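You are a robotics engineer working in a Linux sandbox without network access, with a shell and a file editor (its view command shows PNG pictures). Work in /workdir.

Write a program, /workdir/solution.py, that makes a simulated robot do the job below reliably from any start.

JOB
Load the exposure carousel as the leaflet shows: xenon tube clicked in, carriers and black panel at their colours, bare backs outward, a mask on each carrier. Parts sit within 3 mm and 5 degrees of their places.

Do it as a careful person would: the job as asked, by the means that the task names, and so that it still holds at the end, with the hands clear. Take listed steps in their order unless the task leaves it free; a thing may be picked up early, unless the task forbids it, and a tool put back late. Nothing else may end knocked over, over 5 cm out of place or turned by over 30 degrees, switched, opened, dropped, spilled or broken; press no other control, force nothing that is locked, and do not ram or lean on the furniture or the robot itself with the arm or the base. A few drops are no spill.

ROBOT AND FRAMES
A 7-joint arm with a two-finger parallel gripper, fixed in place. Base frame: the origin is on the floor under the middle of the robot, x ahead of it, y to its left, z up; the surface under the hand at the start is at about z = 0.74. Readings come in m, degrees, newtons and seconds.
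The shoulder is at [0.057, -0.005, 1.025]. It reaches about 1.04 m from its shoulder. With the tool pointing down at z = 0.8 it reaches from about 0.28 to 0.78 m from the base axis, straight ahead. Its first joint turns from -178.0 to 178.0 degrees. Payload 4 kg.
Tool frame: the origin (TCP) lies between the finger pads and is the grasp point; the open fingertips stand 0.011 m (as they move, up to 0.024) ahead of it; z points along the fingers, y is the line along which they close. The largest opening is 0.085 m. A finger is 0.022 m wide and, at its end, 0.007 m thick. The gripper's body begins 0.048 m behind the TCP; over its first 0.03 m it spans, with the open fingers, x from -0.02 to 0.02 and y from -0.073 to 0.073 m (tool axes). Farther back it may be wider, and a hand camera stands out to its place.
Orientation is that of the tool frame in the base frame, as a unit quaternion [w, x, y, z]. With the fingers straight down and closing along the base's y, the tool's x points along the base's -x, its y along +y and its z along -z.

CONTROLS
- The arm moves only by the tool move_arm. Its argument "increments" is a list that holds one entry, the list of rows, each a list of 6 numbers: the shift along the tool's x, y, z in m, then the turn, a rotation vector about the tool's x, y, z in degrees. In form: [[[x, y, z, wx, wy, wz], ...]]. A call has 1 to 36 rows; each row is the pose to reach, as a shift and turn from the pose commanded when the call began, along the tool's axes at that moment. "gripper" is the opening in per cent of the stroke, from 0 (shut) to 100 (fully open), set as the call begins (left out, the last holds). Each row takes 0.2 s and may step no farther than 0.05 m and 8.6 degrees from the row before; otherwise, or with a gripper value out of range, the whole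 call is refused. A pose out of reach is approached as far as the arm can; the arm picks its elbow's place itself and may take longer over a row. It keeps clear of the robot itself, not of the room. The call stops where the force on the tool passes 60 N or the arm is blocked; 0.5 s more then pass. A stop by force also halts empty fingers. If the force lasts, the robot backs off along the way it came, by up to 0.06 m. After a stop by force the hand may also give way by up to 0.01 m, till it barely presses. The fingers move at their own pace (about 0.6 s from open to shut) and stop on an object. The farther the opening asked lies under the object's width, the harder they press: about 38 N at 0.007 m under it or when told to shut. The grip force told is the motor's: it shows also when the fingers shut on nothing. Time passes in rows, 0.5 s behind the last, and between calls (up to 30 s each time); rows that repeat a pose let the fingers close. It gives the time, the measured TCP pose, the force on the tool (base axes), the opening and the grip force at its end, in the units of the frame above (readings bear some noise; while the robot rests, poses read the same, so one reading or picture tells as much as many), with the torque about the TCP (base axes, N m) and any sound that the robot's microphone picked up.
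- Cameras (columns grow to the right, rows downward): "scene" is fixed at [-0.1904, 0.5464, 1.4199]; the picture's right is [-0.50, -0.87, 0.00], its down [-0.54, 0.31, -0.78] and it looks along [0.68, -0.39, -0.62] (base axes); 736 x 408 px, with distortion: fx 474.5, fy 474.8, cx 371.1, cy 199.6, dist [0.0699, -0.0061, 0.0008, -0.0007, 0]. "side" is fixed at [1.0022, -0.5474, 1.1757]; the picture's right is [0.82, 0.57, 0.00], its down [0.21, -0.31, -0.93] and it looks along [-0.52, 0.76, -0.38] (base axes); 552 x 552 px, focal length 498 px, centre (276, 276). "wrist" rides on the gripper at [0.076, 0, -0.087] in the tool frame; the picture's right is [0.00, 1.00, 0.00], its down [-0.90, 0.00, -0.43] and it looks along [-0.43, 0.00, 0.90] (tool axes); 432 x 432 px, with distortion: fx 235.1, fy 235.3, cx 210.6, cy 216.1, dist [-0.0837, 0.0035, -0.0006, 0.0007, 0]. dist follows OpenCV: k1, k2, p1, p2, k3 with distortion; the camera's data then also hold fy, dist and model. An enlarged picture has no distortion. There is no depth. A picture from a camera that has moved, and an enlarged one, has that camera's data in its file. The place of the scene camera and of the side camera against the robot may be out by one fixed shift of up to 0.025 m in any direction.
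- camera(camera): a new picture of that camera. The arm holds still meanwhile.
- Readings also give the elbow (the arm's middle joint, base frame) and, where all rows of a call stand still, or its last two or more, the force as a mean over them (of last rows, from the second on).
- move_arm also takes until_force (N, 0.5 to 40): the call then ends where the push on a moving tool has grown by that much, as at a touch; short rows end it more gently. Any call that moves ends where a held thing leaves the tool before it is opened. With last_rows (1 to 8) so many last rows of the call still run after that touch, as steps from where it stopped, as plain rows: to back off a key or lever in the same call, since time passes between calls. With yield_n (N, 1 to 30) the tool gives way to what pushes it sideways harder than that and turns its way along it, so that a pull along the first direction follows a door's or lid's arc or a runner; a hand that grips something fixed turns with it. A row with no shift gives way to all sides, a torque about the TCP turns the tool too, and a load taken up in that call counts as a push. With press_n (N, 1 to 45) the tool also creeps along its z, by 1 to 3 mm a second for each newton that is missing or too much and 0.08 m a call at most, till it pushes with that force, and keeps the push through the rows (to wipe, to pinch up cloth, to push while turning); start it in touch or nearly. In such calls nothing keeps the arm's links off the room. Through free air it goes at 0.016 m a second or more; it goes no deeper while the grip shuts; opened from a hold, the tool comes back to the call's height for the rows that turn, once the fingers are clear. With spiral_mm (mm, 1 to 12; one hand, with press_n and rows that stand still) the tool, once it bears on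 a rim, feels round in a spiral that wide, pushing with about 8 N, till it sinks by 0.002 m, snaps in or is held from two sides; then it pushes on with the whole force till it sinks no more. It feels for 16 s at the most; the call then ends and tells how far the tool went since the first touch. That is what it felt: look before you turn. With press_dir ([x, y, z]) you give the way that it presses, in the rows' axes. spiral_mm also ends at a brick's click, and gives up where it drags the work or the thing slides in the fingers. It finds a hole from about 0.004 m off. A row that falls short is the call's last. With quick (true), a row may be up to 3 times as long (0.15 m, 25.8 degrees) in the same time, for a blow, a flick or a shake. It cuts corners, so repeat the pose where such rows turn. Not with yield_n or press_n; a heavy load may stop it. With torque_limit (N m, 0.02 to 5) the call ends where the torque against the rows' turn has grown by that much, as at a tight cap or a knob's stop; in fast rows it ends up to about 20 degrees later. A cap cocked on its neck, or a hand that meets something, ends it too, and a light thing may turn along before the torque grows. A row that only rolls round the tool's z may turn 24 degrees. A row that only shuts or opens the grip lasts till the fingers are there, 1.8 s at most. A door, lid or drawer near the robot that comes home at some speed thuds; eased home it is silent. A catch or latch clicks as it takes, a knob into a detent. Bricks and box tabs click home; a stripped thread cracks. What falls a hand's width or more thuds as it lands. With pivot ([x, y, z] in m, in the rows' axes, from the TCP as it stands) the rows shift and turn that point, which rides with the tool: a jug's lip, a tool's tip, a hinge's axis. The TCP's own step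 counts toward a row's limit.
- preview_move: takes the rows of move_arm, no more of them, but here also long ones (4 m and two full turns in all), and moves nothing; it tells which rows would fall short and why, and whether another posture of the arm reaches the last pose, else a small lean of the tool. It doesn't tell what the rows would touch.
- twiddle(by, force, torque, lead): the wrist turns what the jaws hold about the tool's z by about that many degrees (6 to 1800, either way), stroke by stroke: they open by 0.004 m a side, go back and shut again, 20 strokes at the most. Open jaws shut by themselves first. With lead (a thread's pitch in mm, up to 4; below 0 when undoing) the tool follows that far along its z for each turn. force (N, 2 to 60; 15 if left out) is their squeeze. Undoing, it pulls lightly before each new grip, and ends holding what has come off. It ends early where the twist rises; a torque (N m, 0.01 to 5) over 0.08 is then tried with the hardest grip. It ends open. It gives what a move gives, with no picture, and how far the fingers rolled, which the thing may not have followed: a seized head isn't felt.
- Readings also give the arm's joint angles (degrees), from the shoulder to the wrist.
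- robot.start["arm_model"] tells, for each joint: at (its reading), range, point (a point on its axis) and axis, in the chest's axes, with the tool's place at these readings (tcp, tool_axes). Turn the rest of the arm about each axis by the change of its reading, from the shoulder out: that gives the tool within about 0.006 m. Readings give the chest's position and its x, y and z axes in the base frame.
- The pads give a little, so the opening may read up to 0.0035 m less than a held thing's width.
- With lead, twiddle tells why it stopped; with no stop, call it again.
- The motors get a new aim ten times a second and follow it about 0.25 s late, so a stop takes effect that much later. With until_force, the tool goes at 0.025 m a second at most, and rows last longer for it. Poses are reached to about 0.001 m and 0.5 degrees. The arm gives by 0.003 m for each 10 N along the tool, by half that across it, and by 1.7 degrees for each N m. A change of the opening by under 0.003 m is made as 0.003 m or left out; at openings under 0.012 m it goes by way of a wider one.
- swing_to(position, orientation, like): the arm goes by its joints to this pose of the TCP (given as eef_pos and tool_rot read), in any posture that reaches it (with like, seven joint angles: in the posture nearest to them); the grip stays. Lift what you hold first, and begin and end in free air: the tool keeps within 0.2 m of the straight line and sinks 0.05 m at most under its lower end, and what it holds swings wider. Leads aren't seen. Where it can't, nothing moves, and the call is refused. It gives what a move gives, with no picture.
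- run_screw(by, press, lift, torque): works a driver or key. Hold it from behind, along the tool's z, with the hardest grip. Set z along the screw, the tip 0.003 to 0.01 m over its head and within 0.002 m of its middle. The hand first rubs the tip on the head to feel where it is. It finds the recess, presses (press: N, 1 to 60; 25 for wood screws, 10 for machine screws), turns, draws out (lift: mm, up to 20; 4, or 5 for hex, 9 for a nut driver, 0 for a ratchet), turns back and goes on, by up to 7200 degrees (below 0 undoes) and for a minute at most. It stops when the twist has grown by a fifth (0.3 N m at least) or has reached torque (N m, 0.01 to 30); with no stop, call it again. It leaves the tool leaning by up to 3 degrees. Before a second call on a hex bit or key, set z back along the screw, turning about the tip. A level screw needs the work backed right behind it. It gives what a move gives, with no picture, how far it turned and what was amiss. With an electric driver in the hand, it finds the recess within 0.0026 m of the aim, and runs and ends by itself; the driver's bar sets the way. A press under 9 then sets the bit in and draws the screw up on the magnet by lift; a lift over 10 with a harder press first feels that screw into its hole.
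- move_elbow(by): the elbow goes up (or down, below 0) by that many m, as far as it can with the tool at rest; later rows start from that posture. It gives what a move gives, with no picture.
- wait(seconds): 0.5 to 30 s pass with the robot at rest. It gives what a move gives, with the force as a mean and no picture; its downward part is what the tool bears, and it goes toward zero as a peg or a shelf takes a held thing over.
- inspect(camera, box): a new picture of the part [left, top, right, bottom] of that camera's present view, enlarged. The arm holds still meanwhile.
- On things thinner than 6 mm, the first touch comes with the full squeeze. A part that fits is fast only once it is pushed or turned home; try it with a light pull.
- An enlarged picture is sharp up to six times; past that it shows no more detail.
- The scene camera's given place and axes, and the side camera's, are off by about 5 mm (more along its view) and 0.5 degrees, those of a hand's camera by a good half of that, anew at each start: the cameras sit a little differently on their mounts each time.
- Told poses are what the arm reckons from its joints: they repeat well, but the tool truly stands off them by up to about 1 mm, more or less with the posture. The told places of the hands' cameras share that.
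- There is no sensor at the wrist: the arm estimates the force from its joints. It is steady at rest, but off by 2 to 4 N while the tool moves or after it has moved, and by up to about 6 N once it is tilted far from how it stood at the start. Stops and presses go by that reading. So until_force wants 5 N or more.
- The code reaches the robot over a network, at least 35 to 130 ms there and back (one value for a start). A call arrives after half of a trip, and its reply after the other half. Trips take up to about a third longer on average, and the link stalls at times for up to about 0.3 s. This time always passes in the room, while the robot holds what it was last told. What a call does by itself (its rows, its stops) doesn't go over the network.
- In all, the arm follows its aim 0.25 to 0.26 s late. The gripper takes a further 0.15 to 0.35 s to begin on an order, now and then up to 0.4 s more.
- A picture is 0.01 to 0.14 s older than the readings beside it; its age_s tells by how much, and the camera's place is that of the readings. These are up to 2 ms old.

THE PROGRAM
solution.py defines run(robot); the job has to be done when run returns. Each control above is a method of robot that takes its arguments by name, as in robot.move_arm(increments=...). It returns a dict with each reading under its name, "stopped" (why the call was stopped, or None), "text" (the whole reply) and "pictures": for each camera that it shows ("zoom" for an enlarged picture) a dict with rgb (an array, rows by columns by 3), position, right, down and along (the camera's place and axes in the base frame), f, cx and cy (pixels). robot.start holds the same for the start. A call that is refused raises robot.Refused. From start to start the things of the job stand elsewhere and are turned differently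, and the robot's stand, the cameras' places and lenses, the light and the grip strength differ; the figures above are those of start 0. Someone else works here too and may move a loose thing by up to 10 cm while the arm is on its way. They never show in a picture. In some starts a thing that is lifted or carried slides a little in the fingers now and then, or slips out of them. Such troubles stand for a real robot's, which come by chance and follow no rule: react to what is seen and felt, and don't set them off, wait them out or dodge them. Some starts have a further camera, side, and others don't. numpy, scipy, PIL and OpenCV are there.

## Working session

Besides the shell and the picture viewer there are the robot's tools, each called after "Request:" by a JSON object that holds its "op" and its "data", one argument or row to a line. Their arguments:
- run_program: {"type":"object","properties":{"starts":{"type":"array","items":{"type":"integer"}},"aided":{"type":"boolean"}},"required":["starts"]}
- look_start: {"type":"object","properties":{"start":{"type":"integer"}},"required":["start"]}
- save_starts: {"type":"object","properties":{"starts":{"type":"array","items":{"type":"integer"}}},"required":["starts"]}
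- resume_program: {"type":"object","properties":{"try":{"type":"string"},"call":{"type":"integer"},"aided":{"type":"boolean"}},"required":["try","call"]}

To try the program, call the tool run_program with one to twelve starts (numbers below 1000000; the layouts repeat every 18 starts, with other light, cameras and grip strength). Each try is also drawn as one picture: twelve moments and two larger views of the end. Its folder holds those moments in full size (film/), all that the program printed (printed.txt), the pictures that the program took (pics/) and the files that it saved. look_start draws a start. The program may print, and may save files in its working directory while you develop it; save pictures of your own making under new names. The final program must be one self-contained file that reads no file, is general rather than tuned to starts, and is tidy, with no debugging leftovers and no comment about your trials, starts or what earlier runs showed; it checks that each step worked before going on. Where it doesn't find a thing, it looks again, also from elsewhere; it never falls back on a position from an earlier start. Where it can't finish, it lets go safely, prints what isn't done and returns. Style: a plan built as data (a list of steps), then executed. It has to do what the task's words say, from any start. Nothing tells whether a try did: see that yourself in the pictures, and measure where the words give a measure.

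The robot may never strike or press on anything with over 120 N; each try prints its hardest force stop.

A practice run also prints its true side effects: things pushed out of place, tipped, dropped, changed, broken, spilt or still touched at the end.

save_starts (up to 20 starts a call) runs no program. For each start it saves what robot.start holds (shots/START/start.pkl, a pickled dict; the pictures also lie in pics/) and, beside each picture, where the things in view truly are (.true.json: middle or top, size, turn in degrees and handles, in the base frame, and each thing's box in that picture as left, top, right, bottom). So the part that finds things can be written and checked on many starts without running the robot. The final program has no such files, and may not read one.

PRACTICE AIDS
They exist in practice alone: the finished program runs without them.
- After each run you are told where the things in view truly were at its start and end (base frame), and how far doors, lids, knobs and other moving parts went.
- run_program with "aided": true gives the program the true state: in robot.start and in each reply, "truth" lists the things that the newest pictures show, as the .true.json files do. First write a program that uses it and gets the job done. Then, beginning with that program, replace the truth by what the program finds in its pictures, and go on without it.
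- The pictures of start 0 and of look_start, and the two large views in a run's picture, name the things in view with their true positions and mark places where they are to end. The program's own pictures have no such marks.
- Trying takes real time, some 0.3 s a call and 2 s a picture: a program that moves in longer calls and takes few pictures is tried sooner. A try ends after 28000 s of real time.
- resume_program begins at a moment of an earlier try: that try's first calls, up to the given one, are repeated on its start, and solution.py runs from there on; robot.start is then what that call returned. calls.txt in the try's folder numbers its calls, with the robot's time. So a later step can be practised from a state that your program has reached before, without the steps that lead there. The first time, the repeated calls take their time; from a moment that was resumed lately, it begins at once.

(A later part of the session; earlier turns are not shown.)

View /workdir/runs/006_start4/film.png

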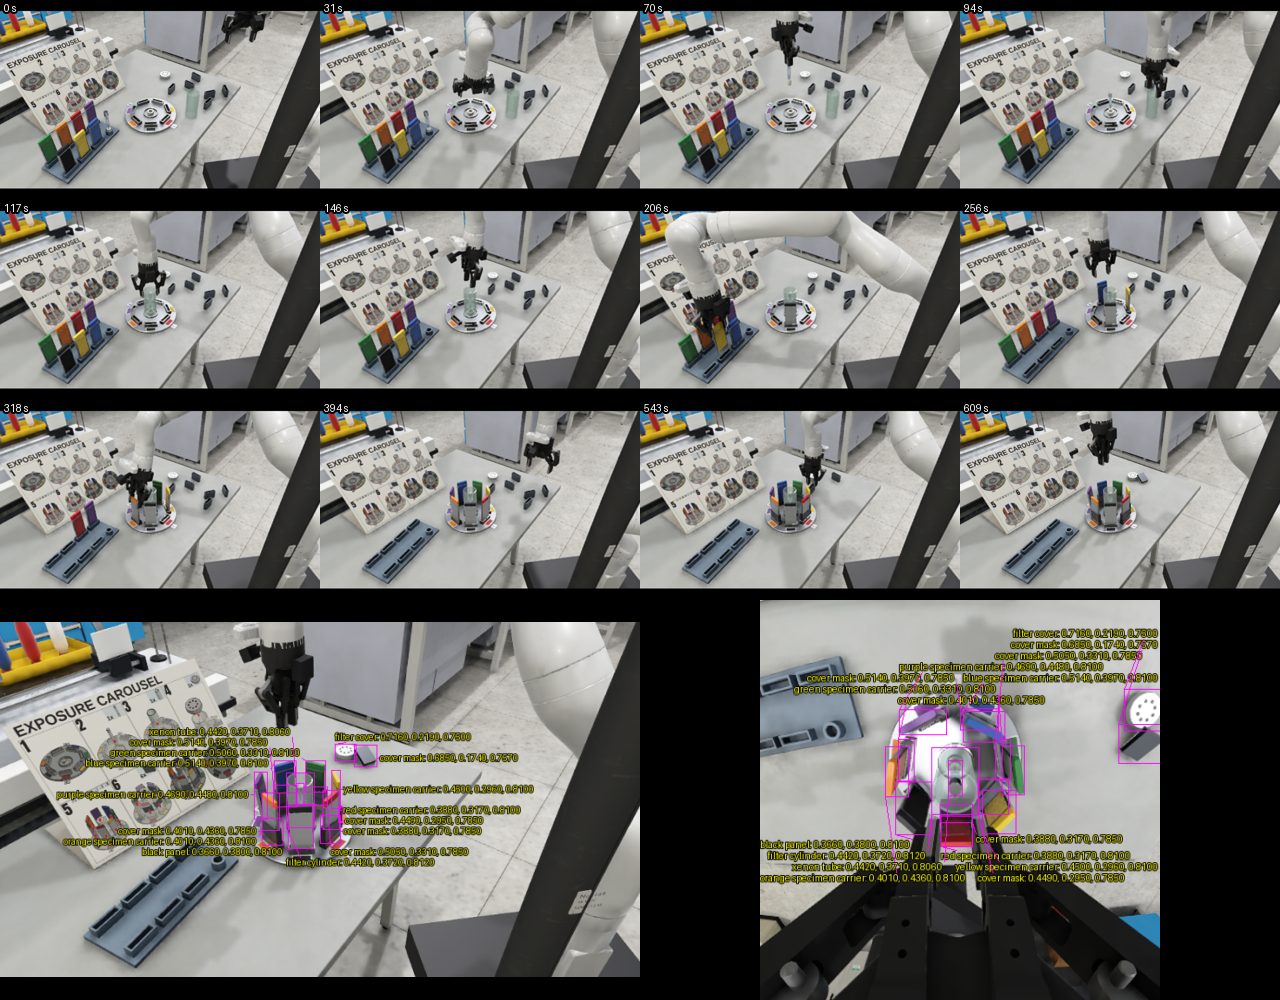

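```bash
cd /workdir; ls; ls src runs shots; wc -l src/*; cat src/a_base.py src/b_arm.py
```

```text
he22.npy
he4.npy
he40.npy
lib0.py
m1.png
m1.py
m2.png
m2.py
m3.py
pics
runs
shots
solution.py
src
start0
t1.py
tools.py
vis0.py
runs:
002_start4
003_start4
004_start4
005_start22
005_start4
005_start40
006_start4

shots:
0
1
10
11
12
13
14
15
16
17
2
3
4
5
6
7
8
9

src:
a_base.py
b_arm.py
c_eye.py
d_parts.py
dev0.py
exp1.py
  202 src/a_base.py
  148 src/b_arm.py
  255 src/c_eye.py
   84 src/d_parts.py
   19 src/dev0.py
  106 src/exp1.py
  814 total
"""Load the exposure carousel: xenon tube, filter cylinder, cover, carriers, black panel, masks.

Lengths are in metres and angles in degrees. Poses are 4 x 4 matrices. A part's frame lies in the
middle of its foot, z up and x along its width; a carrier's bare back faces its +y.
"""
from dataclasses import dataclass, field
from itertools import combinations, product

import cv2
import numpy as np
from scipy.ndimage import map_coordinates, maximum_filter
from scipy.optimize import least_squares, linear_sum_assignment
from scipy.spatial.transform import Rotation

TABLE_Z = 0.74
PLATE = 0.010
SLOT_RADIUS, SLOT_TOP, SLOT_HALF = 0.076, 0.016, (0.0271, 0.0086)
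LABEL_OUT, LABEL_IN, LABEL_HALF = 0.105, 0.087, 0.018
SOCKET_RADIUS, SOCKET_TOP = 0.014, 0.014
RING_TOP = 0.008
RACK_PLACES = [(0.066 * (i - 1.5), y) for y, count in ((-0.04, 3), (0.04, 4)) for i in range(count)]
RACK_TUBE = (0.099, -0.04)
HEAD = 0.014
HUES = {"red": 357, "orange": 26, "yellow": 49, "green": 130, "blue": 220, "purple": 278}
COLOURS = [*HUES, "black"]
STROKE = 0.085


class Trouble(Exception):
    """A step did not go as meant."""


# ---------------------------------------------------------------- geometry

def pose(rotation=np.eye(3), position=(0, 0, 0)):
    result = np.eye(4)
    result[:3, :3], result[:3, 3] = rotation, position
    return result


def shift(x=0.0, y=0.0, z=0.0):
    return pose(position=(x, y, z))


def turn(axis, angle):
    return pose(Rotation.from_euler(axis, angle, degrees=True).as_matrix())


def standing(position, yaw=0.0):
    return shift(*position) @ turn("z", yaw)


def twist(values):
    """The pose of a small shift and rotation vector (radians)."""
    return pose(Rotation.from_rotvec(values[3:]).as_matrix(), values[:3])


def inverse(frame):
    return pose(frame[:3, :3].T, -frame[:3, :3].T @ frame[:3, 3])


def carry(frame, points):
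    return np.asarray(points, float) @ frame[:3, :3].T + frame[:3, 3]


def length(vector):
    return float(np.linalg.norm(vector))


def unit(vectors):
    return vectors / (np.linalg.norm(vectors, axis=-1, keepdims=True) + 1e-12)


def wrap(angle):
    return (angle + 180.0) % 360.0 - 180.0


def bearing(vector):
    return float(np.degrees(np.arctan2(vector[1], vector[0])))


def heading(angle):
    return np.array([np.cos(np.radians(angle)), np.sin(np.radians(angle)), 0.0])


def angle_between(a, b):
    return float(np.degrees(np.arccos(np.clip(unit(a) @ unit(b), -1, 1))))


def pointing_down(yaw, tilt=0.0):
    """Tool orientation with its camera side toward yaw and the fingers tilted to that side."""
    return turn("z", yaw) @ turn("x", 180) @ turn("y", tilt)


def segment(a, b, count, margin=0.1):
    """Edge samples (point, tangent) along a line."""
    a, b = np.array(a, float), np.array(b, float)
    along = np.linspace(margin, 1 - margin, count)[:, None]
    return np.c_[a + along * (b - a), np.tile(unit(b - a), (count, 1))]


def circle(radius, z, count, centre=(0.0, 0.0)):
    a = np.arange(count) * 2 * np.pi / count
    return np.c_[centre[0] + radius * np.cos(a), centre[1] + radius * np.sin(a), np.full(count, z),
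                 -np.sin(a), np.cos(a), np.zeros(count)]


def rectangle(half_x, half_y, z, count_x, count_y):
    corners = [(-half_x, -half_y, z), (half_x, -half_y, z), (half_x, half_y, z), (-half_x, half_y, z)]
    return np.vstack([segment(corners[i], corners[(i + 1) % 4], (count_x, count_y)[i % 2]) for i in range(4)])


def carry_edges(frame, edges):
    return np.c_[carry(frame, edges[:, :3]), edges[:, 3:] @ frame[:3, :3].T]


def box_edges(eye, half_x, half_y, low, high, spacing):
    """The edges of a box that show from eye."""
    bounds = np.array([[-half_x, half_x], [-half_y, half_y], [low, high]])
    facing = np.c_[eye < bounds[:, 0], eye > bounds[:, 1]]
    edges = [np.zeros((0, 6))]
    for axis, first, second in product(range(3), (0, 1), (0, 1)):
        i, j = (axis + 1) % 3, (axis + 2) % 3
        if facing[i, first] or facing[j, second]:
            ends = np.zeros((2, 3))
            ends[:, axis], ends[:, i], ends[:, j] = bounds[axis], bounds[i, first], bounds[j, second]
            edges.append(segment(*ends, max(4, int(np.ptp(bounds[axis]) / spacing)), 0.15))
    return np.vstack(edges)


def flanks(eye, radius, low, high, count):
    """The two outline edges of a cylinder seen from eye."""
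    distance = length(eye[:2])
    if distance < 1.05 * radius:
        return np.zeros((0, 6))
    spread = np.degrees(np.arccos(radius / distance))
    feet = [radius * heading(bearing(eye) + side * spread) for side in (-1, 1)]
    return np.vstack([segment(foot + [0, 0, low], foot + [0, 0, high], count) for foot in feet])


def near_half(edges, eye):
    return edges[np.sum(edges[:, :2] * (eye[:2] - edges[:, :2]), axis=1) > 0]


def box_shell(half_x, half_y, height, spacing=0.005):
    outline = rectangle(half_x, half_y, 0, int(2 * half_x / spacing) + 2, int(2 * half_y / spacing) + 2)[:, :3]
    outline = np.vstack([outline, [(x, y, 0) for x in (-half_x, half_x) for y in (-half_y, half_y)]])
    return np.vstack([outline + [0, 0, z] for z in np.linspace(0, height, int(height / 0.012) + 2)])


def round_shell(radius, height, spacing=0.005):
    outline = circle(radius, 0, max(12, int(2 * np.pi * radius / spacing)))[:, :3]
    return np.vstack([outline + [0, 0, z] for z in np.linspace(0, height, int(height / 0.012) + 2)])


# ---------------------------------------------------------------- the hand's shape

CAMERA_AT = np.array([0.076, 0.0, -0.087])


def fingertip(opening):
    """How far the fingertips stand ahead of the TCP."""
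    return 0.0245 - 0.0565 * (1 - np.sqrt(1 - ((opening / 2 - 0.0055) / 0.0565) ** 2))


def hand_boxes(opening):
    """Boxes (low and high corner, tool frame) round the hand; the last two lie behind the lens."""
    half, tip = opening / 2, fingertip(opening)
    finger = [((-0.011, half, tip - 0.038), (0.011, half + 0.007, tip)),
              ((-0.011, half, tip - 0.038), (0.011, half + 0.014, tip - 0.006)),
              ((-0.019, half, -0.048), (0.019, min(half + 0.032, 0.073), tip - 0.038)),
              ((-0.020, 0.0, -0.062), (0.020, min(half + 0.046, 0.073), -0.048)),
              ((-0.020, 0.0, -0.100), (0.020, 0.073, -0.062))]
    mirrored = [((low[0], -high[1], low[2]), (high[0], -low[1], high[2])) for low, high in finger]
    return np.array(finger + mirrored + [((-0.060, -0.045, -0.250), (0.040, 0.045, -0.070)),
                                         ((0.040, -0.022, -0.130), (0.105, 0.022, -0.078))])


def clearance(tool, opening, points, floor):
    """The least distance from the hand to any of the points or to the floor."""
    boxes = hand_boxes(opening)
    middles, halves = boxes.mean(axis=1), np.diff(boxes, axis=1)[:, 0] / 2
    lowest = (carry(tool, middles)[:, 2] - halves @ np.abs(tool[2, :3])).min() - floor
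    local = carry(inverse(tool), points)
    local = local[(np.abs(local[:, :2]) < 0.13).all(axis=1) & (local[:, 2] < 0.05)]
    if not len(local):
        return lowest
    outside = np.abs(local[:, None] - middles) - halves
    gaps = np.linalg.norm(np.maximum(outside, 0), axis=2) + np.minimum(outside.max(axis=2), 0)
    return min(lowest, gaps.min())


def hidden_by(frame, boxes, eye, points):
    """Which points have one of the boxes (given in frame) between themselves and eye."""
    back = inverse(frame)
    origin = carry(back, eye)
    rays = (carry(back, points) - origin)[:, None] + 1e-12
    a, b = (boxes[:, 0] - origin) / rays, (boxes[:, 1] - origin) / rays
    enter, leave = np.minimum(a, b).max(axis=2), np.maximum(a, b).min(axis=2)
    return ((enter < leave) & (enter < 1) & (leave > 0)).any(axis=1)


# ---------------------------------------------------------------- moving

class Arm:
    """Moves the tool to poses in the base frame."""

    def __init__(self, robot):
        self.robot = robot
        model = robot.start["arm_model"]
        joints = np.array(model["point"]) + robot.start["chest position"]
        self.shoulder = np.array([*joints[0, :2], joints[1, 2]])
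        self.upper, self.fore = length(joints[3] - joints[1]), length(joints[5] - joints[3])
        self.hand = length(np.array(model["tcp"]) - model["point"][5])
        self.read(robot.start)
        self.aim = self.tool
        self.asked = STROKE

    def read(self, reply):
        w, x, y, z = reply["tool_rot"]
        self.tool = pose(Rotation.from_quat([x, y, z, w]).as_matrix(), reply["eef_pos"])
        self.opening = reply["grip_width"]
        self.squeeze = reply["gripper_force"]
        self.joints = np.array(reply["joint angles"])
        self.force = np.array(reply["wrist_force"])
        self.text = reply["text"].lower()

    def wrist(self, tool):
        return tool[:3, 3] - self.hand * tool[:3, 2] - self.shoulder

    def posture(self, tool):
        """Joint angles for a pose with the elbow straight up, and how far the arm is stretched."""
        wrist = self.wrist(tool)
        span, azimuth = length(wrist), bearing(wrist)
        bend = np.arccos(np.clip((span ** 2 - self.upper ** 2 - self.fore ** 2) / (2 * self.upper * self.fore), -1, 1))
        lean = np.arccos(wrist[2] / span) - np.arctan2(self.fore * np.sin(bend), self.upper + self.fore * np.cos(bend))
        forearm = np.sin(lean + bend) * heading(azimuth) + [0, 0, np.cos(lean + bend)]
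        side, hinge = heading(azimuth + 90), unit(np.cross(forearm, tool[:3, 2]))
        roll = np.arctan2(-np.cross(side, hinge) @ forearm, side @ hinge)
        spin = np.arctan2(-hinge @ -tool[:3, 0], -hinge @ tool[:3, 1])
        joints = [azimuth, np.degrees(lean), 0, np.degrees(bend), np.degrees(roll),
                  angle_between(forearm, tool[:3, 2]), np.degrees(spin)]
        return np.array(joints), span

    def spare(self, tool):
        """How much reach is left at a pose; below zero it is out of easy reach."""
        joints, span = self.posture(tool)
        return min(self.upper + self.fore - 0.008 - span, span - 0.30, (114 - joints[5]) * 0.003)

    def run_rows(self, poses, **options):
        """One call through the poses. Tells whether it got to the last one."""
        rows = []
        for goal in poses:
            step = inverse(self.aim) @ goal
            rows.append([*map(float, step[:3, 3]), *map(float, Rotation.from_matrix(step[:3, :3]).as_rotvec(True))])
        reply = self.robot.move_arm(increments=[rows], **options)
        self.read(reply)
        arrived = not reply["stopped"] and "out of reach" not in self.text
        self.aim = poses[-1] if arrived and "press_n" not in options else self.tool
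        return arrived

    def follow(self, poses, **options):
        return all(self.run_rows(poses[i:i + 20], **options) for i in range(0, len(poses), 20))

    def line(self, goal, step=0.03, **options):
        """Go straight to a pose that is turned only a little from the present one."""
        start = self.aim
        rotation = Rotation.from_matrix(start[:3, :3].T @ goal[:3, :3]).as_rotvec()
        way = goal[:3, 3] - start[:3, 3]
        count = int(max(1, np.ceil(length(way) / step), np.ceil(np.degrees(length(rotation)) / 7)))
        return self.follow([pose(start[:3, :3] @ Rotation.from_rotvec(rotation * s).as_matrix(), start[:3, 3] + way * s)
                            for s in np.arange(1, count + 1) / count], **options)

    def sweep(self, goal):
        """Cross free air to a pose, turning the way round that the last joint allows."""
        start = self.aim
        spun = self.posture(start)[0]
        spun[6] = self.joints[6] + wrap(spun[6] - self.joints[6])
        wanted = self.posture(goal)[0]
        rough = wanted[6] - spun[6] + wrap(wanted[0] - spun[0])
        yaw = rough + wrap(bearing(goal[:3, 1]) - bearing(start[:3, 1]) - rough)
        rest = Rotation.from_matrix(start[:3, :3].T @ (turn("z", -yaw) @ goal)[:3, :3]).as_rotvec()
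        first, last = self.wrist(start), self.wrist(goal)
        swing = np.radians(abs(yaw)) + length(rest)
        slant = max(length(start[:2, 2]), length(goal[:2, 2]))
        way = length(last - first) + self.hand * (length(rest) + np.radians(abs(yaw)) * slant)
        count = int(max(1, np.ceil(way / 0.04), np.ceil(np.degrees(swing) / 8)))
        poses = []
        for s in np.arange(1, count + 1) / count:
            rotation = (turn("z", yaw * s) @ start)[:3, :3] @ Rotation.from_rotvec(rest * s).as_matrix()
            position = self.shoulder + first + (last - first) * s + self.hand * rotation[:, 2]
            position[2] = start[2, 3] + (goal[2, 3] - start[2, 3]) * s
            poses.append(pose(rotation, position))
        for _ in range(20):
            tight = [i for i, p in enumerate(poses[:-1]) if self.spare(p) < min(0, self.spare(start), self.spare(goal))]
            for i, j in product(tight, range(count - 1)):
                pull = 0.004 / len(tight) * np.sin(np.pi * (j + 1) / count) / np.sin(np.pi * (i + 1) / count)
                poses[j] = shift(*-pull * heading(bearing(self.wrist(poses[j])))) @ poses[j]
        return self.follow(poses)

    def raised(self, tool, height):
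        """The pose lifted to a height, and drawn toward the shoulder as far as the reach asks."""
        lifted = shift(z=max(0.0, height - tool[2, 3])) @ tool
        inward = shift(*-0.004 * heading(bearing(self.wrist(lifted))))
        for _ in range(40):
            if self.spare(lifted) >= 0 or length(self.wrist(lifted)) < 0.4:
                break
            lifted = inward @ lifted
        return lifted

    def swing(self, goal):
        """Go by the joints into the elbow-up posture at a pose."""
        x, y, z, w = Rotation.from_matrix(goal[:3, :3]).as_quat()
        like = np.clip(self.posture(goal)[0], -170, 170)
        try:
            reply = self.robot.swing_to(position=goal[:3, 3].tolist(), orientation=[float(v) for v in (w, x, y, z)],
                                        like=like.tolist())
        except self.robot.Refused:
            return False
        self.read(reply)
        self.aim = self.tool if reply["stopped"] else goal
        return not reply["stopped"]

    def travel(self, goal, height):
        """Go to a pose with the TCP at least that high on the way across."""
        if self.aim[2, 3] < height - 0.002:
            self.line(self.raised(self.aim, height))
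        over = self.raised(goal, height)
        awkward = self.joints[1] < 0 and abs(self.joints[2]) > 45 or abs(self.joints[2]) > 80
        if awkward or not self.sweep(over):
            self.line(self.raised(self.aim, height + 0.07))
            if not (self.swing(self.raised(goal, height + 0.07)) and self.line(over)):
                raise Trouble("the arm did not get across")
        if not np.allclose(over, goal) and not self.line(goal):
            raise Trouble("the arm did not get down to its place")

    def settle(self, goal, point=(0, 0, 0), within=0.0004):
        """Nudge the aim until the point that rides with the tool is where the goal has it."""
        for _ in range(4):
            miss = carry(goal, point) - carry(self.tool, point)
            if length(miss[:2]) < within and abs(miss[2]) < 2 * within:
                break
            self.run_rows([shift(*np.clip(0.8 * miss, -0.004, 0.004)) @ self.aim])

    def grip(self, opening):
        """Set the fingers and wait for them."""
        self.asked = float(np.clip(opening, 0, STROKE))
        self.run_rows([self.aim], gripper=100 * self.asked / STROKE)
```

```bash
cd /workdir; cat src/c_eye.py src/d_parts.py
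```

```text
# ---------------------------------------------------------------- seeing

class View:
    """An enlarged picture of the hand camera, with the things known to hide parts of it."""

    def __init__(self, picture, mount, blockers=()):
        self.rgb = np.asarray(picture["rgb"])
        self.image = cv2.GaussianBlur(self.rgb.astype(np.float32), (0, 0), 0.8)
        axes = np.array([picture["right"], picture["down"], picture["along"]]).T
        self.told = pose(Rotation.from_matrix(axes).as_matrix(), picture["position"])
        self.focal, self.centre = picture["f"], np.array([picture["cx"], picture["cy"]])
        self.blockers = list(blockers)
        self.set_mount(mount)

    def set_mount(self, mount):
        self.camera = self.told @ mount
        self.eye = self.camera[:3, 3]

    def depth(self, points):
        return (points - self.eye) @ self.camera[:3, 2]

    def project(self, points):
        local = (np.asarray(points) - self.eye) @ self.camera[:3, :3]
        return local[..., :2] / np.maximum(local[..., 2:], 1e-3) * self.focal + self.centre

    def on_level(self, pixels, z):
        flat = (np.asarray(pixels, float) - self.centre) / self.focal
        rays = np.concatenate([flat, np.ones_like(flat[..., :1])], axis=-1) @ self.camera[:3, :3].T
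        return self.eye + rays * (z - self.eye[2]) / np.minimum(rays[..., 2:], -1e-3)

    def shows(self, points, border=3):
        pixels = self.project(points)
        seen = ((pixels > border) & (pixels < np.array(self.rgb.shape[1::-1]) - 1 - border)).all(axis=-1)
        for frame, boxes in self.blockers:
            seen &= ~hidden_by(frame, boxes, self.eye, points)
        return seen

    def sample(self, pixels, image=None):
        image = self.image if image is None else image
        where = [pixels[..., 1], pixels[..., 0]]
        if image.ndim == 2:
            return map_coordinates(image, where, order=1, mode="nearest")
        return np.stack([map_coordinates(image[..., k], where, order=1, mode="nearest") for k in range(3)], axis=-1)

    def balanced(self):
        """The picture in units of the bench's own grey."""
        small = self.image[::4, ::4].reshape(-1, 3)
        plain = small[(np.ptp(small, axis=1) < 0.3 * small.max(axis=1)) & (small.max(axis=1) > 70)]
        return self.image / (np.median(plain, axis=0) if len(plain) > 50 else 170.0)

    def across(self, edges):
        """Each edge sample's pixel, its normal in the picture, and the length of a pixel there."""
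        pixels = self.project(edges[:, :3])
        tangents = unit(self.project(edges[:, :3] + 1e-4 * edges[:, 3:]) - pixels)
        return pixels, np.c_[-tangents[:, 1], tangents[:, 0]], self.depth(edges[:, :3]) / self.focal

    def steps(self, pixels, normals, reach, image=None):
        """Brightness steps along the normals: their offsets in pixels and their strengths."""
        offsets = np.arange(-reach - 2, reach + 2.1, 0.7)
        tangents = np.c_[normals[:, 1], -normals[:, 0]]
        spots = (pixels[:, None, None] + normals[:, None, None] * offsets[:, None, None]
                 + tangents[:, None, None] * np.array([-3.0, -1.5, 0.0, 1.5, 3.0])[:, None])
        profile = self.sample(spots, image).mean(axis=2)
        change = profile[:, 2:] - profile[:, :-2]
        slope = np.abs(change) if change.ndim == 2 else np.linalg.norm(change, axis=2) / np.sqrt(3)
        before, here, after = slope[:, :-2], slope[:, 1:-1], slope[:, 2:]
        exact = offsets[2:-2] + 0.35 * np.clip((before - after) / (before - 2 * here + after - 1e-9), -1, 1)
        return exact, np.where((here >= before) & (here > after), here, 0.0)


class EdgeMatch:
    """Edge samples of a model in some views, the steps found near them, and how they move with the pose."""

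    def __init__(self, views, outline, frame, freedom, reach):
        slopes, offsets, weights = [np.zeros((0, len(freedom)))], [np.zeros((0, 12))], [np.zeros((0, 12))]
        for view in views:
            local = outline(carry(inverse(frame), view.eye))
            local = local[view.shows(carry(frame, local[:, :3]))]
            if not len(local):
                continue
            pixels, normals, size = view.across(carry_edges(frame, local))
            moved = [view.project(carry(frame @ twist(0.01 * way), local[:, :3])) for way in freedom]
            slope = np.stack([np.sum((m - pixels) * normals, axis=1) * size * 100 for m in moved], axis=1)
            where, strength = view.steps(pixels, normals, max(4.0, reach / np.median(size)))
            best = np.argsort(-strength, axis=1)[:, :12]
            strength = np.take_along_axis(strength, best, axis=1)
            slopes.append(slope)
            offsets.append(np.take_along_axis(where, best, axis=1) * size[:, None])
            weights.append(strength ** 2 / (strength ** 2 + 3.5 ** 2) * (0.75 + 0.25 * strength / (strength + 15)))
        self.slopes, self.offsets, self.weights = np.vstack(slopes), np.vstack(offsets), np.vstack(weights)

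    def likeliest(self, changes, blur):
        """Of many changes of the pose, the one that puts most samples on a step."""
        ladder = np.arange(-0.03, 0.03, blur / 2)
        table = (self.weights[..., None] * np.exp(-0.5 * ((self.offsets[..., None] - ladder) / blur) ** 2)).max(axis=1)
        rungs = np.clip(np.rint((changes @ self.slopes.T + 0.03) / (blur / 2)).astype(int), 0, len(ladder) - 1)
        return changes[np.argmax(table[np.arange(len(table)), rungs].sum(axis=1))]

    def nearest(self, change, blur):
        misses = self.offsets - (self.slopes @ change)[:, None]
        weights = self.weights * np.exp(-0.5 * (misses / blur) ** 2)
        rows, best = np.arange(len(misses)), weights.argmax(axis=1)
        return misses[rows, best], weights[rows, best]


def fit_edges(views, outline, frame, search, slack=()):
    """Fit a model's edges to the views.

    search and slack are twists in the model's frame: the first are searched through to their full
    size, the second only give a little. Returns the pose and the share of the edges that were found.
    """
    search = np.array(search, float).reshape(-1, 6)
    freedom = np.vstack([search, np.array(slack, float).reshape(-1, 6)])
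    extent = np.abs(EdgeMatch(views, outline, frame, search, 0.0).slopes)
    if len(extent) < 12:
        return frame, 0.0
    extent = np.percentile(extent, 95, axis=0)
    for share in (1.0, 0.25):
        counts = np.clip(np.ceil(share * extent / 0.0004), 1, 13).astype(int)
        changes = np.array(list(product(*[np.linspace(-share, share, 2 * n + 1) for n in counts])))
        match = EdgeMatch(views, outline, frame, search, min(0.025, share * extent.sum() + 0.001))
        if len(match.slopes) < 12:
            return frame, 0.0
        blur = max(0.0003, 0.7 * (share * extent / counts).max())
        frame = frame @ twist(match.likeliest(changes, blur) @ search)
    stiffness = np.r_[np.full(len(search), 0.0001), np.full(len(freedom) - len(search), 0.0006)] ** 2
    match, change = EdgeMatch(views, outline, frame, freedom, 0.002), np.zeros(len(freedom))
    for blur in (0.0004, 0.0004, 0.0003, 0.0003, 0.0002, 0.0002, 0.0002):
        misses, weights = match.nearest(change, blur)
        weighted = match.slopes.T * weights
        change += np.linalg.solve(weighted @ match.slopes + np.diag(stiffness), weighted @ misses - stiffness * change)
    return frame @ twist(change @ freedom), float(match.nearest(change, 0.0003)[1].sum() / max(12, len(match.slopes)))


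def ways(x=0.0, y=0.0, z=0.0, roll=0.0, pitch=0.0, yaw=0.0, about=0.0):
    """Twists of the given sizes; the turns are about the point of the z axis at height about."""
    twists = np.diag([x, y, z, *np.radians([roll, pitch, yaw])])
    twists[3:, :3] = np.cross([0, 0, about], twists[3:, 3:])
    return twists[twists.any(axis=1)]


def tint(colours):
    """Colours as points of the hue circle, as far out as they are saturated."""
    r, g, b = np.moveaxis(colours, -1, 0)
    return (r - (g + b) / 2 + 1j * np.sqrt(0.75) * (g - b)) / (colours.max(axis=-1) + 0.15)


def unlikeness(colours):
    """How far each balanced colour is from each of COLOURS."""
    tints = tint(colours)[..., None]
    off = np.abs(np.angle(tints * np.exp(-1j * np.radians(list(HUES.values())))))
    coloured = np.minimum(off / np.radians(45), 1.5) + np.clip(1 - np.abs(tints) / 0.2, 0, 1)
    black = np.clip(np.abs(tints) / 0.2 - 0.4, 0, 1.5) + np.clip(colours.mean(axis=-1, keepdims=True) * 2 - 1.1, 0, 1)
    return np.concatenate([coloured, black], axis=-1)


def name_colours(colours):
    """Give each of seven colours a name of its own; also tells the worst mismatch."""
    costs = unlikeness(np.array(colours))
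    rows, columns = linear_sum_assignment(costs)
    return [COLOURS[c] for c in columns], costs[rows, columns].max()


def colour_at(views, points):
    """The median balanced colour of the points in the views that show them, or None."""
    found = [view.sample(view.project(points[view.shows(points)]), view.balanced()) for view in views]
    found = np.vstack(found)
    return np.median(found, axis=0) if len(found) else None


def slot_frame(index):
    """Where a carrier stands in the carousel's frame, its back outward."""
    return turn("z", index * 360 / 7) @ shift(y=SLOT_RADIUS)


def label_points(index):
    return carry(turn("z", index * 360 / 7), [(x, y, 0) for x in (-0.009, 0, 0.009) for y in (0.096, 0.099)])


def label_edges():
    corners = [(-LABEL_HALF, LABEL_IN + 0.006, 0), (-LABEL_HALF, LABEL_OUT, 0),
               (LABEL_HALF, LABEL_OUT, 0), (LABEL_HALF, LABEL_IN + 0.006, 0)]
    return np.vstack([segment(*corners[i:i + 2], count) for i, count in enumerate((4, 8, 4))])


def carousel_outline(eye):
    mouth = [rectangle(SLOT_HALF[0] - inset, SLOT_HALF[1] - inset, SLOT_TOP, 6, 3) for inset in (0, 0.0025)]
    one = np.vstack([label_edges(), carry_edges(shift(y=SLOT_RADIUS), np.vstack(mouth))])
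    return np.vstack([carry_edges(turn("z", i * 360 / 7), one) for i in range(7)]
                     + [circle(SOCKET_RADIUS, SOCKET_TOP - 0.0005, 24)])


def spot_carousel(views, level):
    """The carousel's rough pose from its ring of coloured labels, or None."""
    radius, best, best_cost = 0.098, None, 0.75
    for view in views:
        tints = tint(view.balanced())
        count, _, stats, middles = cv2.connectedComponentsWithStats((np.abs(tints) > 0.16).astype(np.uint8))
        spots = view.on_level(middles, level)
        areas = stats[:, 4] * (view.depth(spots) / view.focal) ** 2
        spots = spots[(areas > 8e-5) & (areas < 1.2e-3)]
        flat = spots[:, 0] + 1j * spots[:, 1]
        for (a, b), sense in product(combinations(flat, 2), (1, -1)):
            if not 0.072 < abs(a - b) < 0.098:
                continue
            corner = np.exp(sense * 2j * np.pi * np.arange(7) / 7)
            centre = (a * corner[1] - b) / (corner[1] - 1)
            gaps = np.abs(centre + (a - centre) * corner[:, None] - flat)
            hit = gaps.min(axis=1) < 0.02
            if hit.sum() < 4:
                continue
            (centre, spoke), *_ = np.linalg.lstsq(np.c_[np.ones(7), corner][hit], flat[gaps.argmin(axis=1)][hit], rcond=None)
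            frame = standing((centre.real, centre.imag, level), np.degrees(np.angle(spoke)) - 90)
            labels = [carry(frame, label_points(i)) for i in range(7)]
            if abs(abs(spoke) - radius) > 0.008 or not view.shows(np.vstack(labels)).all():
                continue
            cost = np.sort(unlikeness(np.array([colour_at([view], p) for p in labels])).min(axis=0))[-2]
            if cost - 0.05 * hit.sum() < best_cost:
                best, best_cost = frame, cost - 0.05 * hit.sum()
    return best


def calibrate(views, carousel):
    """Fit the carousel's pose and the camera's error on its mount to the labels in several views."""
    edges = np.vstack([carry_edges(turn("z", i * 360 / 7), label_edges()) for i in range(7)])
    darkness = [view.image.min(axis=2) for view in views]
    values = np.zeros(10)
    loose = np.array([0.02, 0.02, 0.02, 0.1, 0.003, 0.003, 0.006, 0.006, 0.006, 0.006])

    def arrange(values):
        for view in views:
            view.set_mount(twist(values[4:]))
        return carousel @ twist(np.r_[values[:3], 0, 0, values[3]])

    def misses(values, found):
        points = carry(arrange(values), edges[:, :3])
        return np.concatenate([np.sum((view.project(points[ok]) - pixels) * normals, axis=1) * size / 0.0003
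                               for view, (ok, pixels, normals, size) in zip(views, found)] + [3 * values / loose])

    for reach in (0.009, 0.006, 0.004, 0.002, 0.0015):
        placed, found = carry_edges(arrange(values), edges), []
        for view, image in zip(views, darkness):
            pixels, normals, size = view.across(placed)
            where, strength = view.steps(pixels, normals, reach / np.median(size), image)
            ahead = normals[:, None] * 1.5
            spots = pixels[:, None] + normals[:, None] * where[..., None]
            strength *= view.sample(spots - ahead, image) > view.sample(spots + ahead, image)
            best = np.arange(len(pixels)), strength.argmax(axis=1)
            ok = view.shows(placed[:, :3]) & (strength[best] > 12)
            found.append((ok, spots[best][ok], normals[ok], size[ok]))
        values = least_squares(misses, values, args=(found,), loss="cauchy", x_scale=loose).x
    agreed = np.sum(np.abs(misses(values, found)[:-10]) < 2.5) / (len(edges) * len(views))
    return arrange(values), twist(values[4:]), agreed


# ---------------------------------------------------------------- the parts

def tube_outline(eye):
    return np.vstack([circle(0.0078, 0.1115, 28), flanks(eye, 0.008, 0.095, 0.110, 6),
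                      flanks(eye, 0.008, 0.001, 0.018, 5), near_half(circle(0.008, 0.020, 20), eye)])


def cylinder_outline(eye):
    return np.vstack([circle(0.027, 0.125, 48), circle(0.024, 0.125, 48), flanks(eye, 0.027, 0.0, 0.120, 16),
                      near_half(circle(0.027, 0.0, 48), eye)])


def cover_dots():
    return [0.015 * heading(45 * i)[:2] for i in range(8)]


def cover_outline(eye):
    return np.vstack([circle(0.0274, 0.020, 48)] + [circle(0.003, 0.020, 8, dot) for dot in cover_dots()])


def carrier_outline(eye):
    top = [segment((-0.019, y, 0.12), (0.019, y, 0.12), 14) for y in (-0.0038, 0.0038)]
    top += [segment((x, -0.002, 0.12), (x, 0.002, 0.12), 6) for x in (-0.021, 0.021)]
    head = box_edges(eye, 0.022, 0.0038, 0.12 - HEAD, 0.118, 0.003)
    body = box_edges(eye, 0.0225, 0.004, 0.0, 0.12 - HEAD, 0.004)
    upright = np.abs(body[:, 5]) > 0.5
    return np.vstack([*top, head[head[:, 2] < 0.1179], body[upright][::2], body[~upright & (body[:, 2] < 0.05)]])


def mask_outline(eye):
    edges = [box_edges(eye, 0.0251, 0.0066, 0.0, 0.038, 0.003)]
    edges += [rectangle(0.0241, 0.0056, z, 12, 4) for z, facing in ((0.038, eye[2] > 0.038), (0.0, eye[2] < 0)) if facing]
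    return np.vstack(edges)


@dataclass(eq=False)
class Kind:
    """The shape of a part, and how it is held and set in."""
    half: tuple
    height: float
    outline: object
    depth: float            # how far the fingertips reach down from its top
    mouth: float            # how far its foot is above its seat when it enters
    sides: tuple            # the camera's bearings, in the part's frame, from which it may be gripped
    round: bool = False
    shell: np.ndarray = field(init=False)

    def __post_init__(self):
        self.shell = round_shell(self.half[0], self.height) if self.round else box_shell(*self.half, self.height)
        self.box = np.array([[(-self.half[0], -self.half[1], 0), (*self.half, self.height)]])

    def width(self, side):
        return 2 * self.half[0 if self.round or side % 180 else 1]


ALL_ROUND = tuple(range(0, 360, 15))
TUBE = Kind((0.008, 0.008), 0.112, tube_outline, 0.018, SOCKET_TOP, ALL_ROUND, round=True)
CYLINDER = Kind((0.027, 0.027), 0.125, cylinder_outline, 0.026, RING_TOP, ALL_ROUND, round=True)
COVER = Kind((0.028, 0.028), 0.020, cover_outline, 0.010, 0.010, ALL_ROUND, round=True)
CARRIER = Kind((0.0225, 0.004), 0.120, carrier_outline, 0.028, SLOT_TOP, (90, 270))
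MASK = Kind((0.0251, 0.0066), 0.038, mask_outline, 0.018, CARRIER.height - SLOT_TOP, (0, 180))


@dataclass(eq=False)
class Part:
    name: str
    kind: Kind
    frame: np.ndarray = None
    placed: bool = False

    def top(self):
        return carry(self.frame, (0, 0, self.kind.height))

    def middle(self):
        return carry(self.frame, (0, 0, self.kind.height / 2))


def grip_frame(kind, side, tilt):
    """The tool's pose in the frame of a part that it holds."""
    pad = 0.010
    return (shift(z=kind.height - kind.depth + pad) @ pointing_down(side, tilt)
            @ shift(z=pad - fingertip(kind.width(side))))
```

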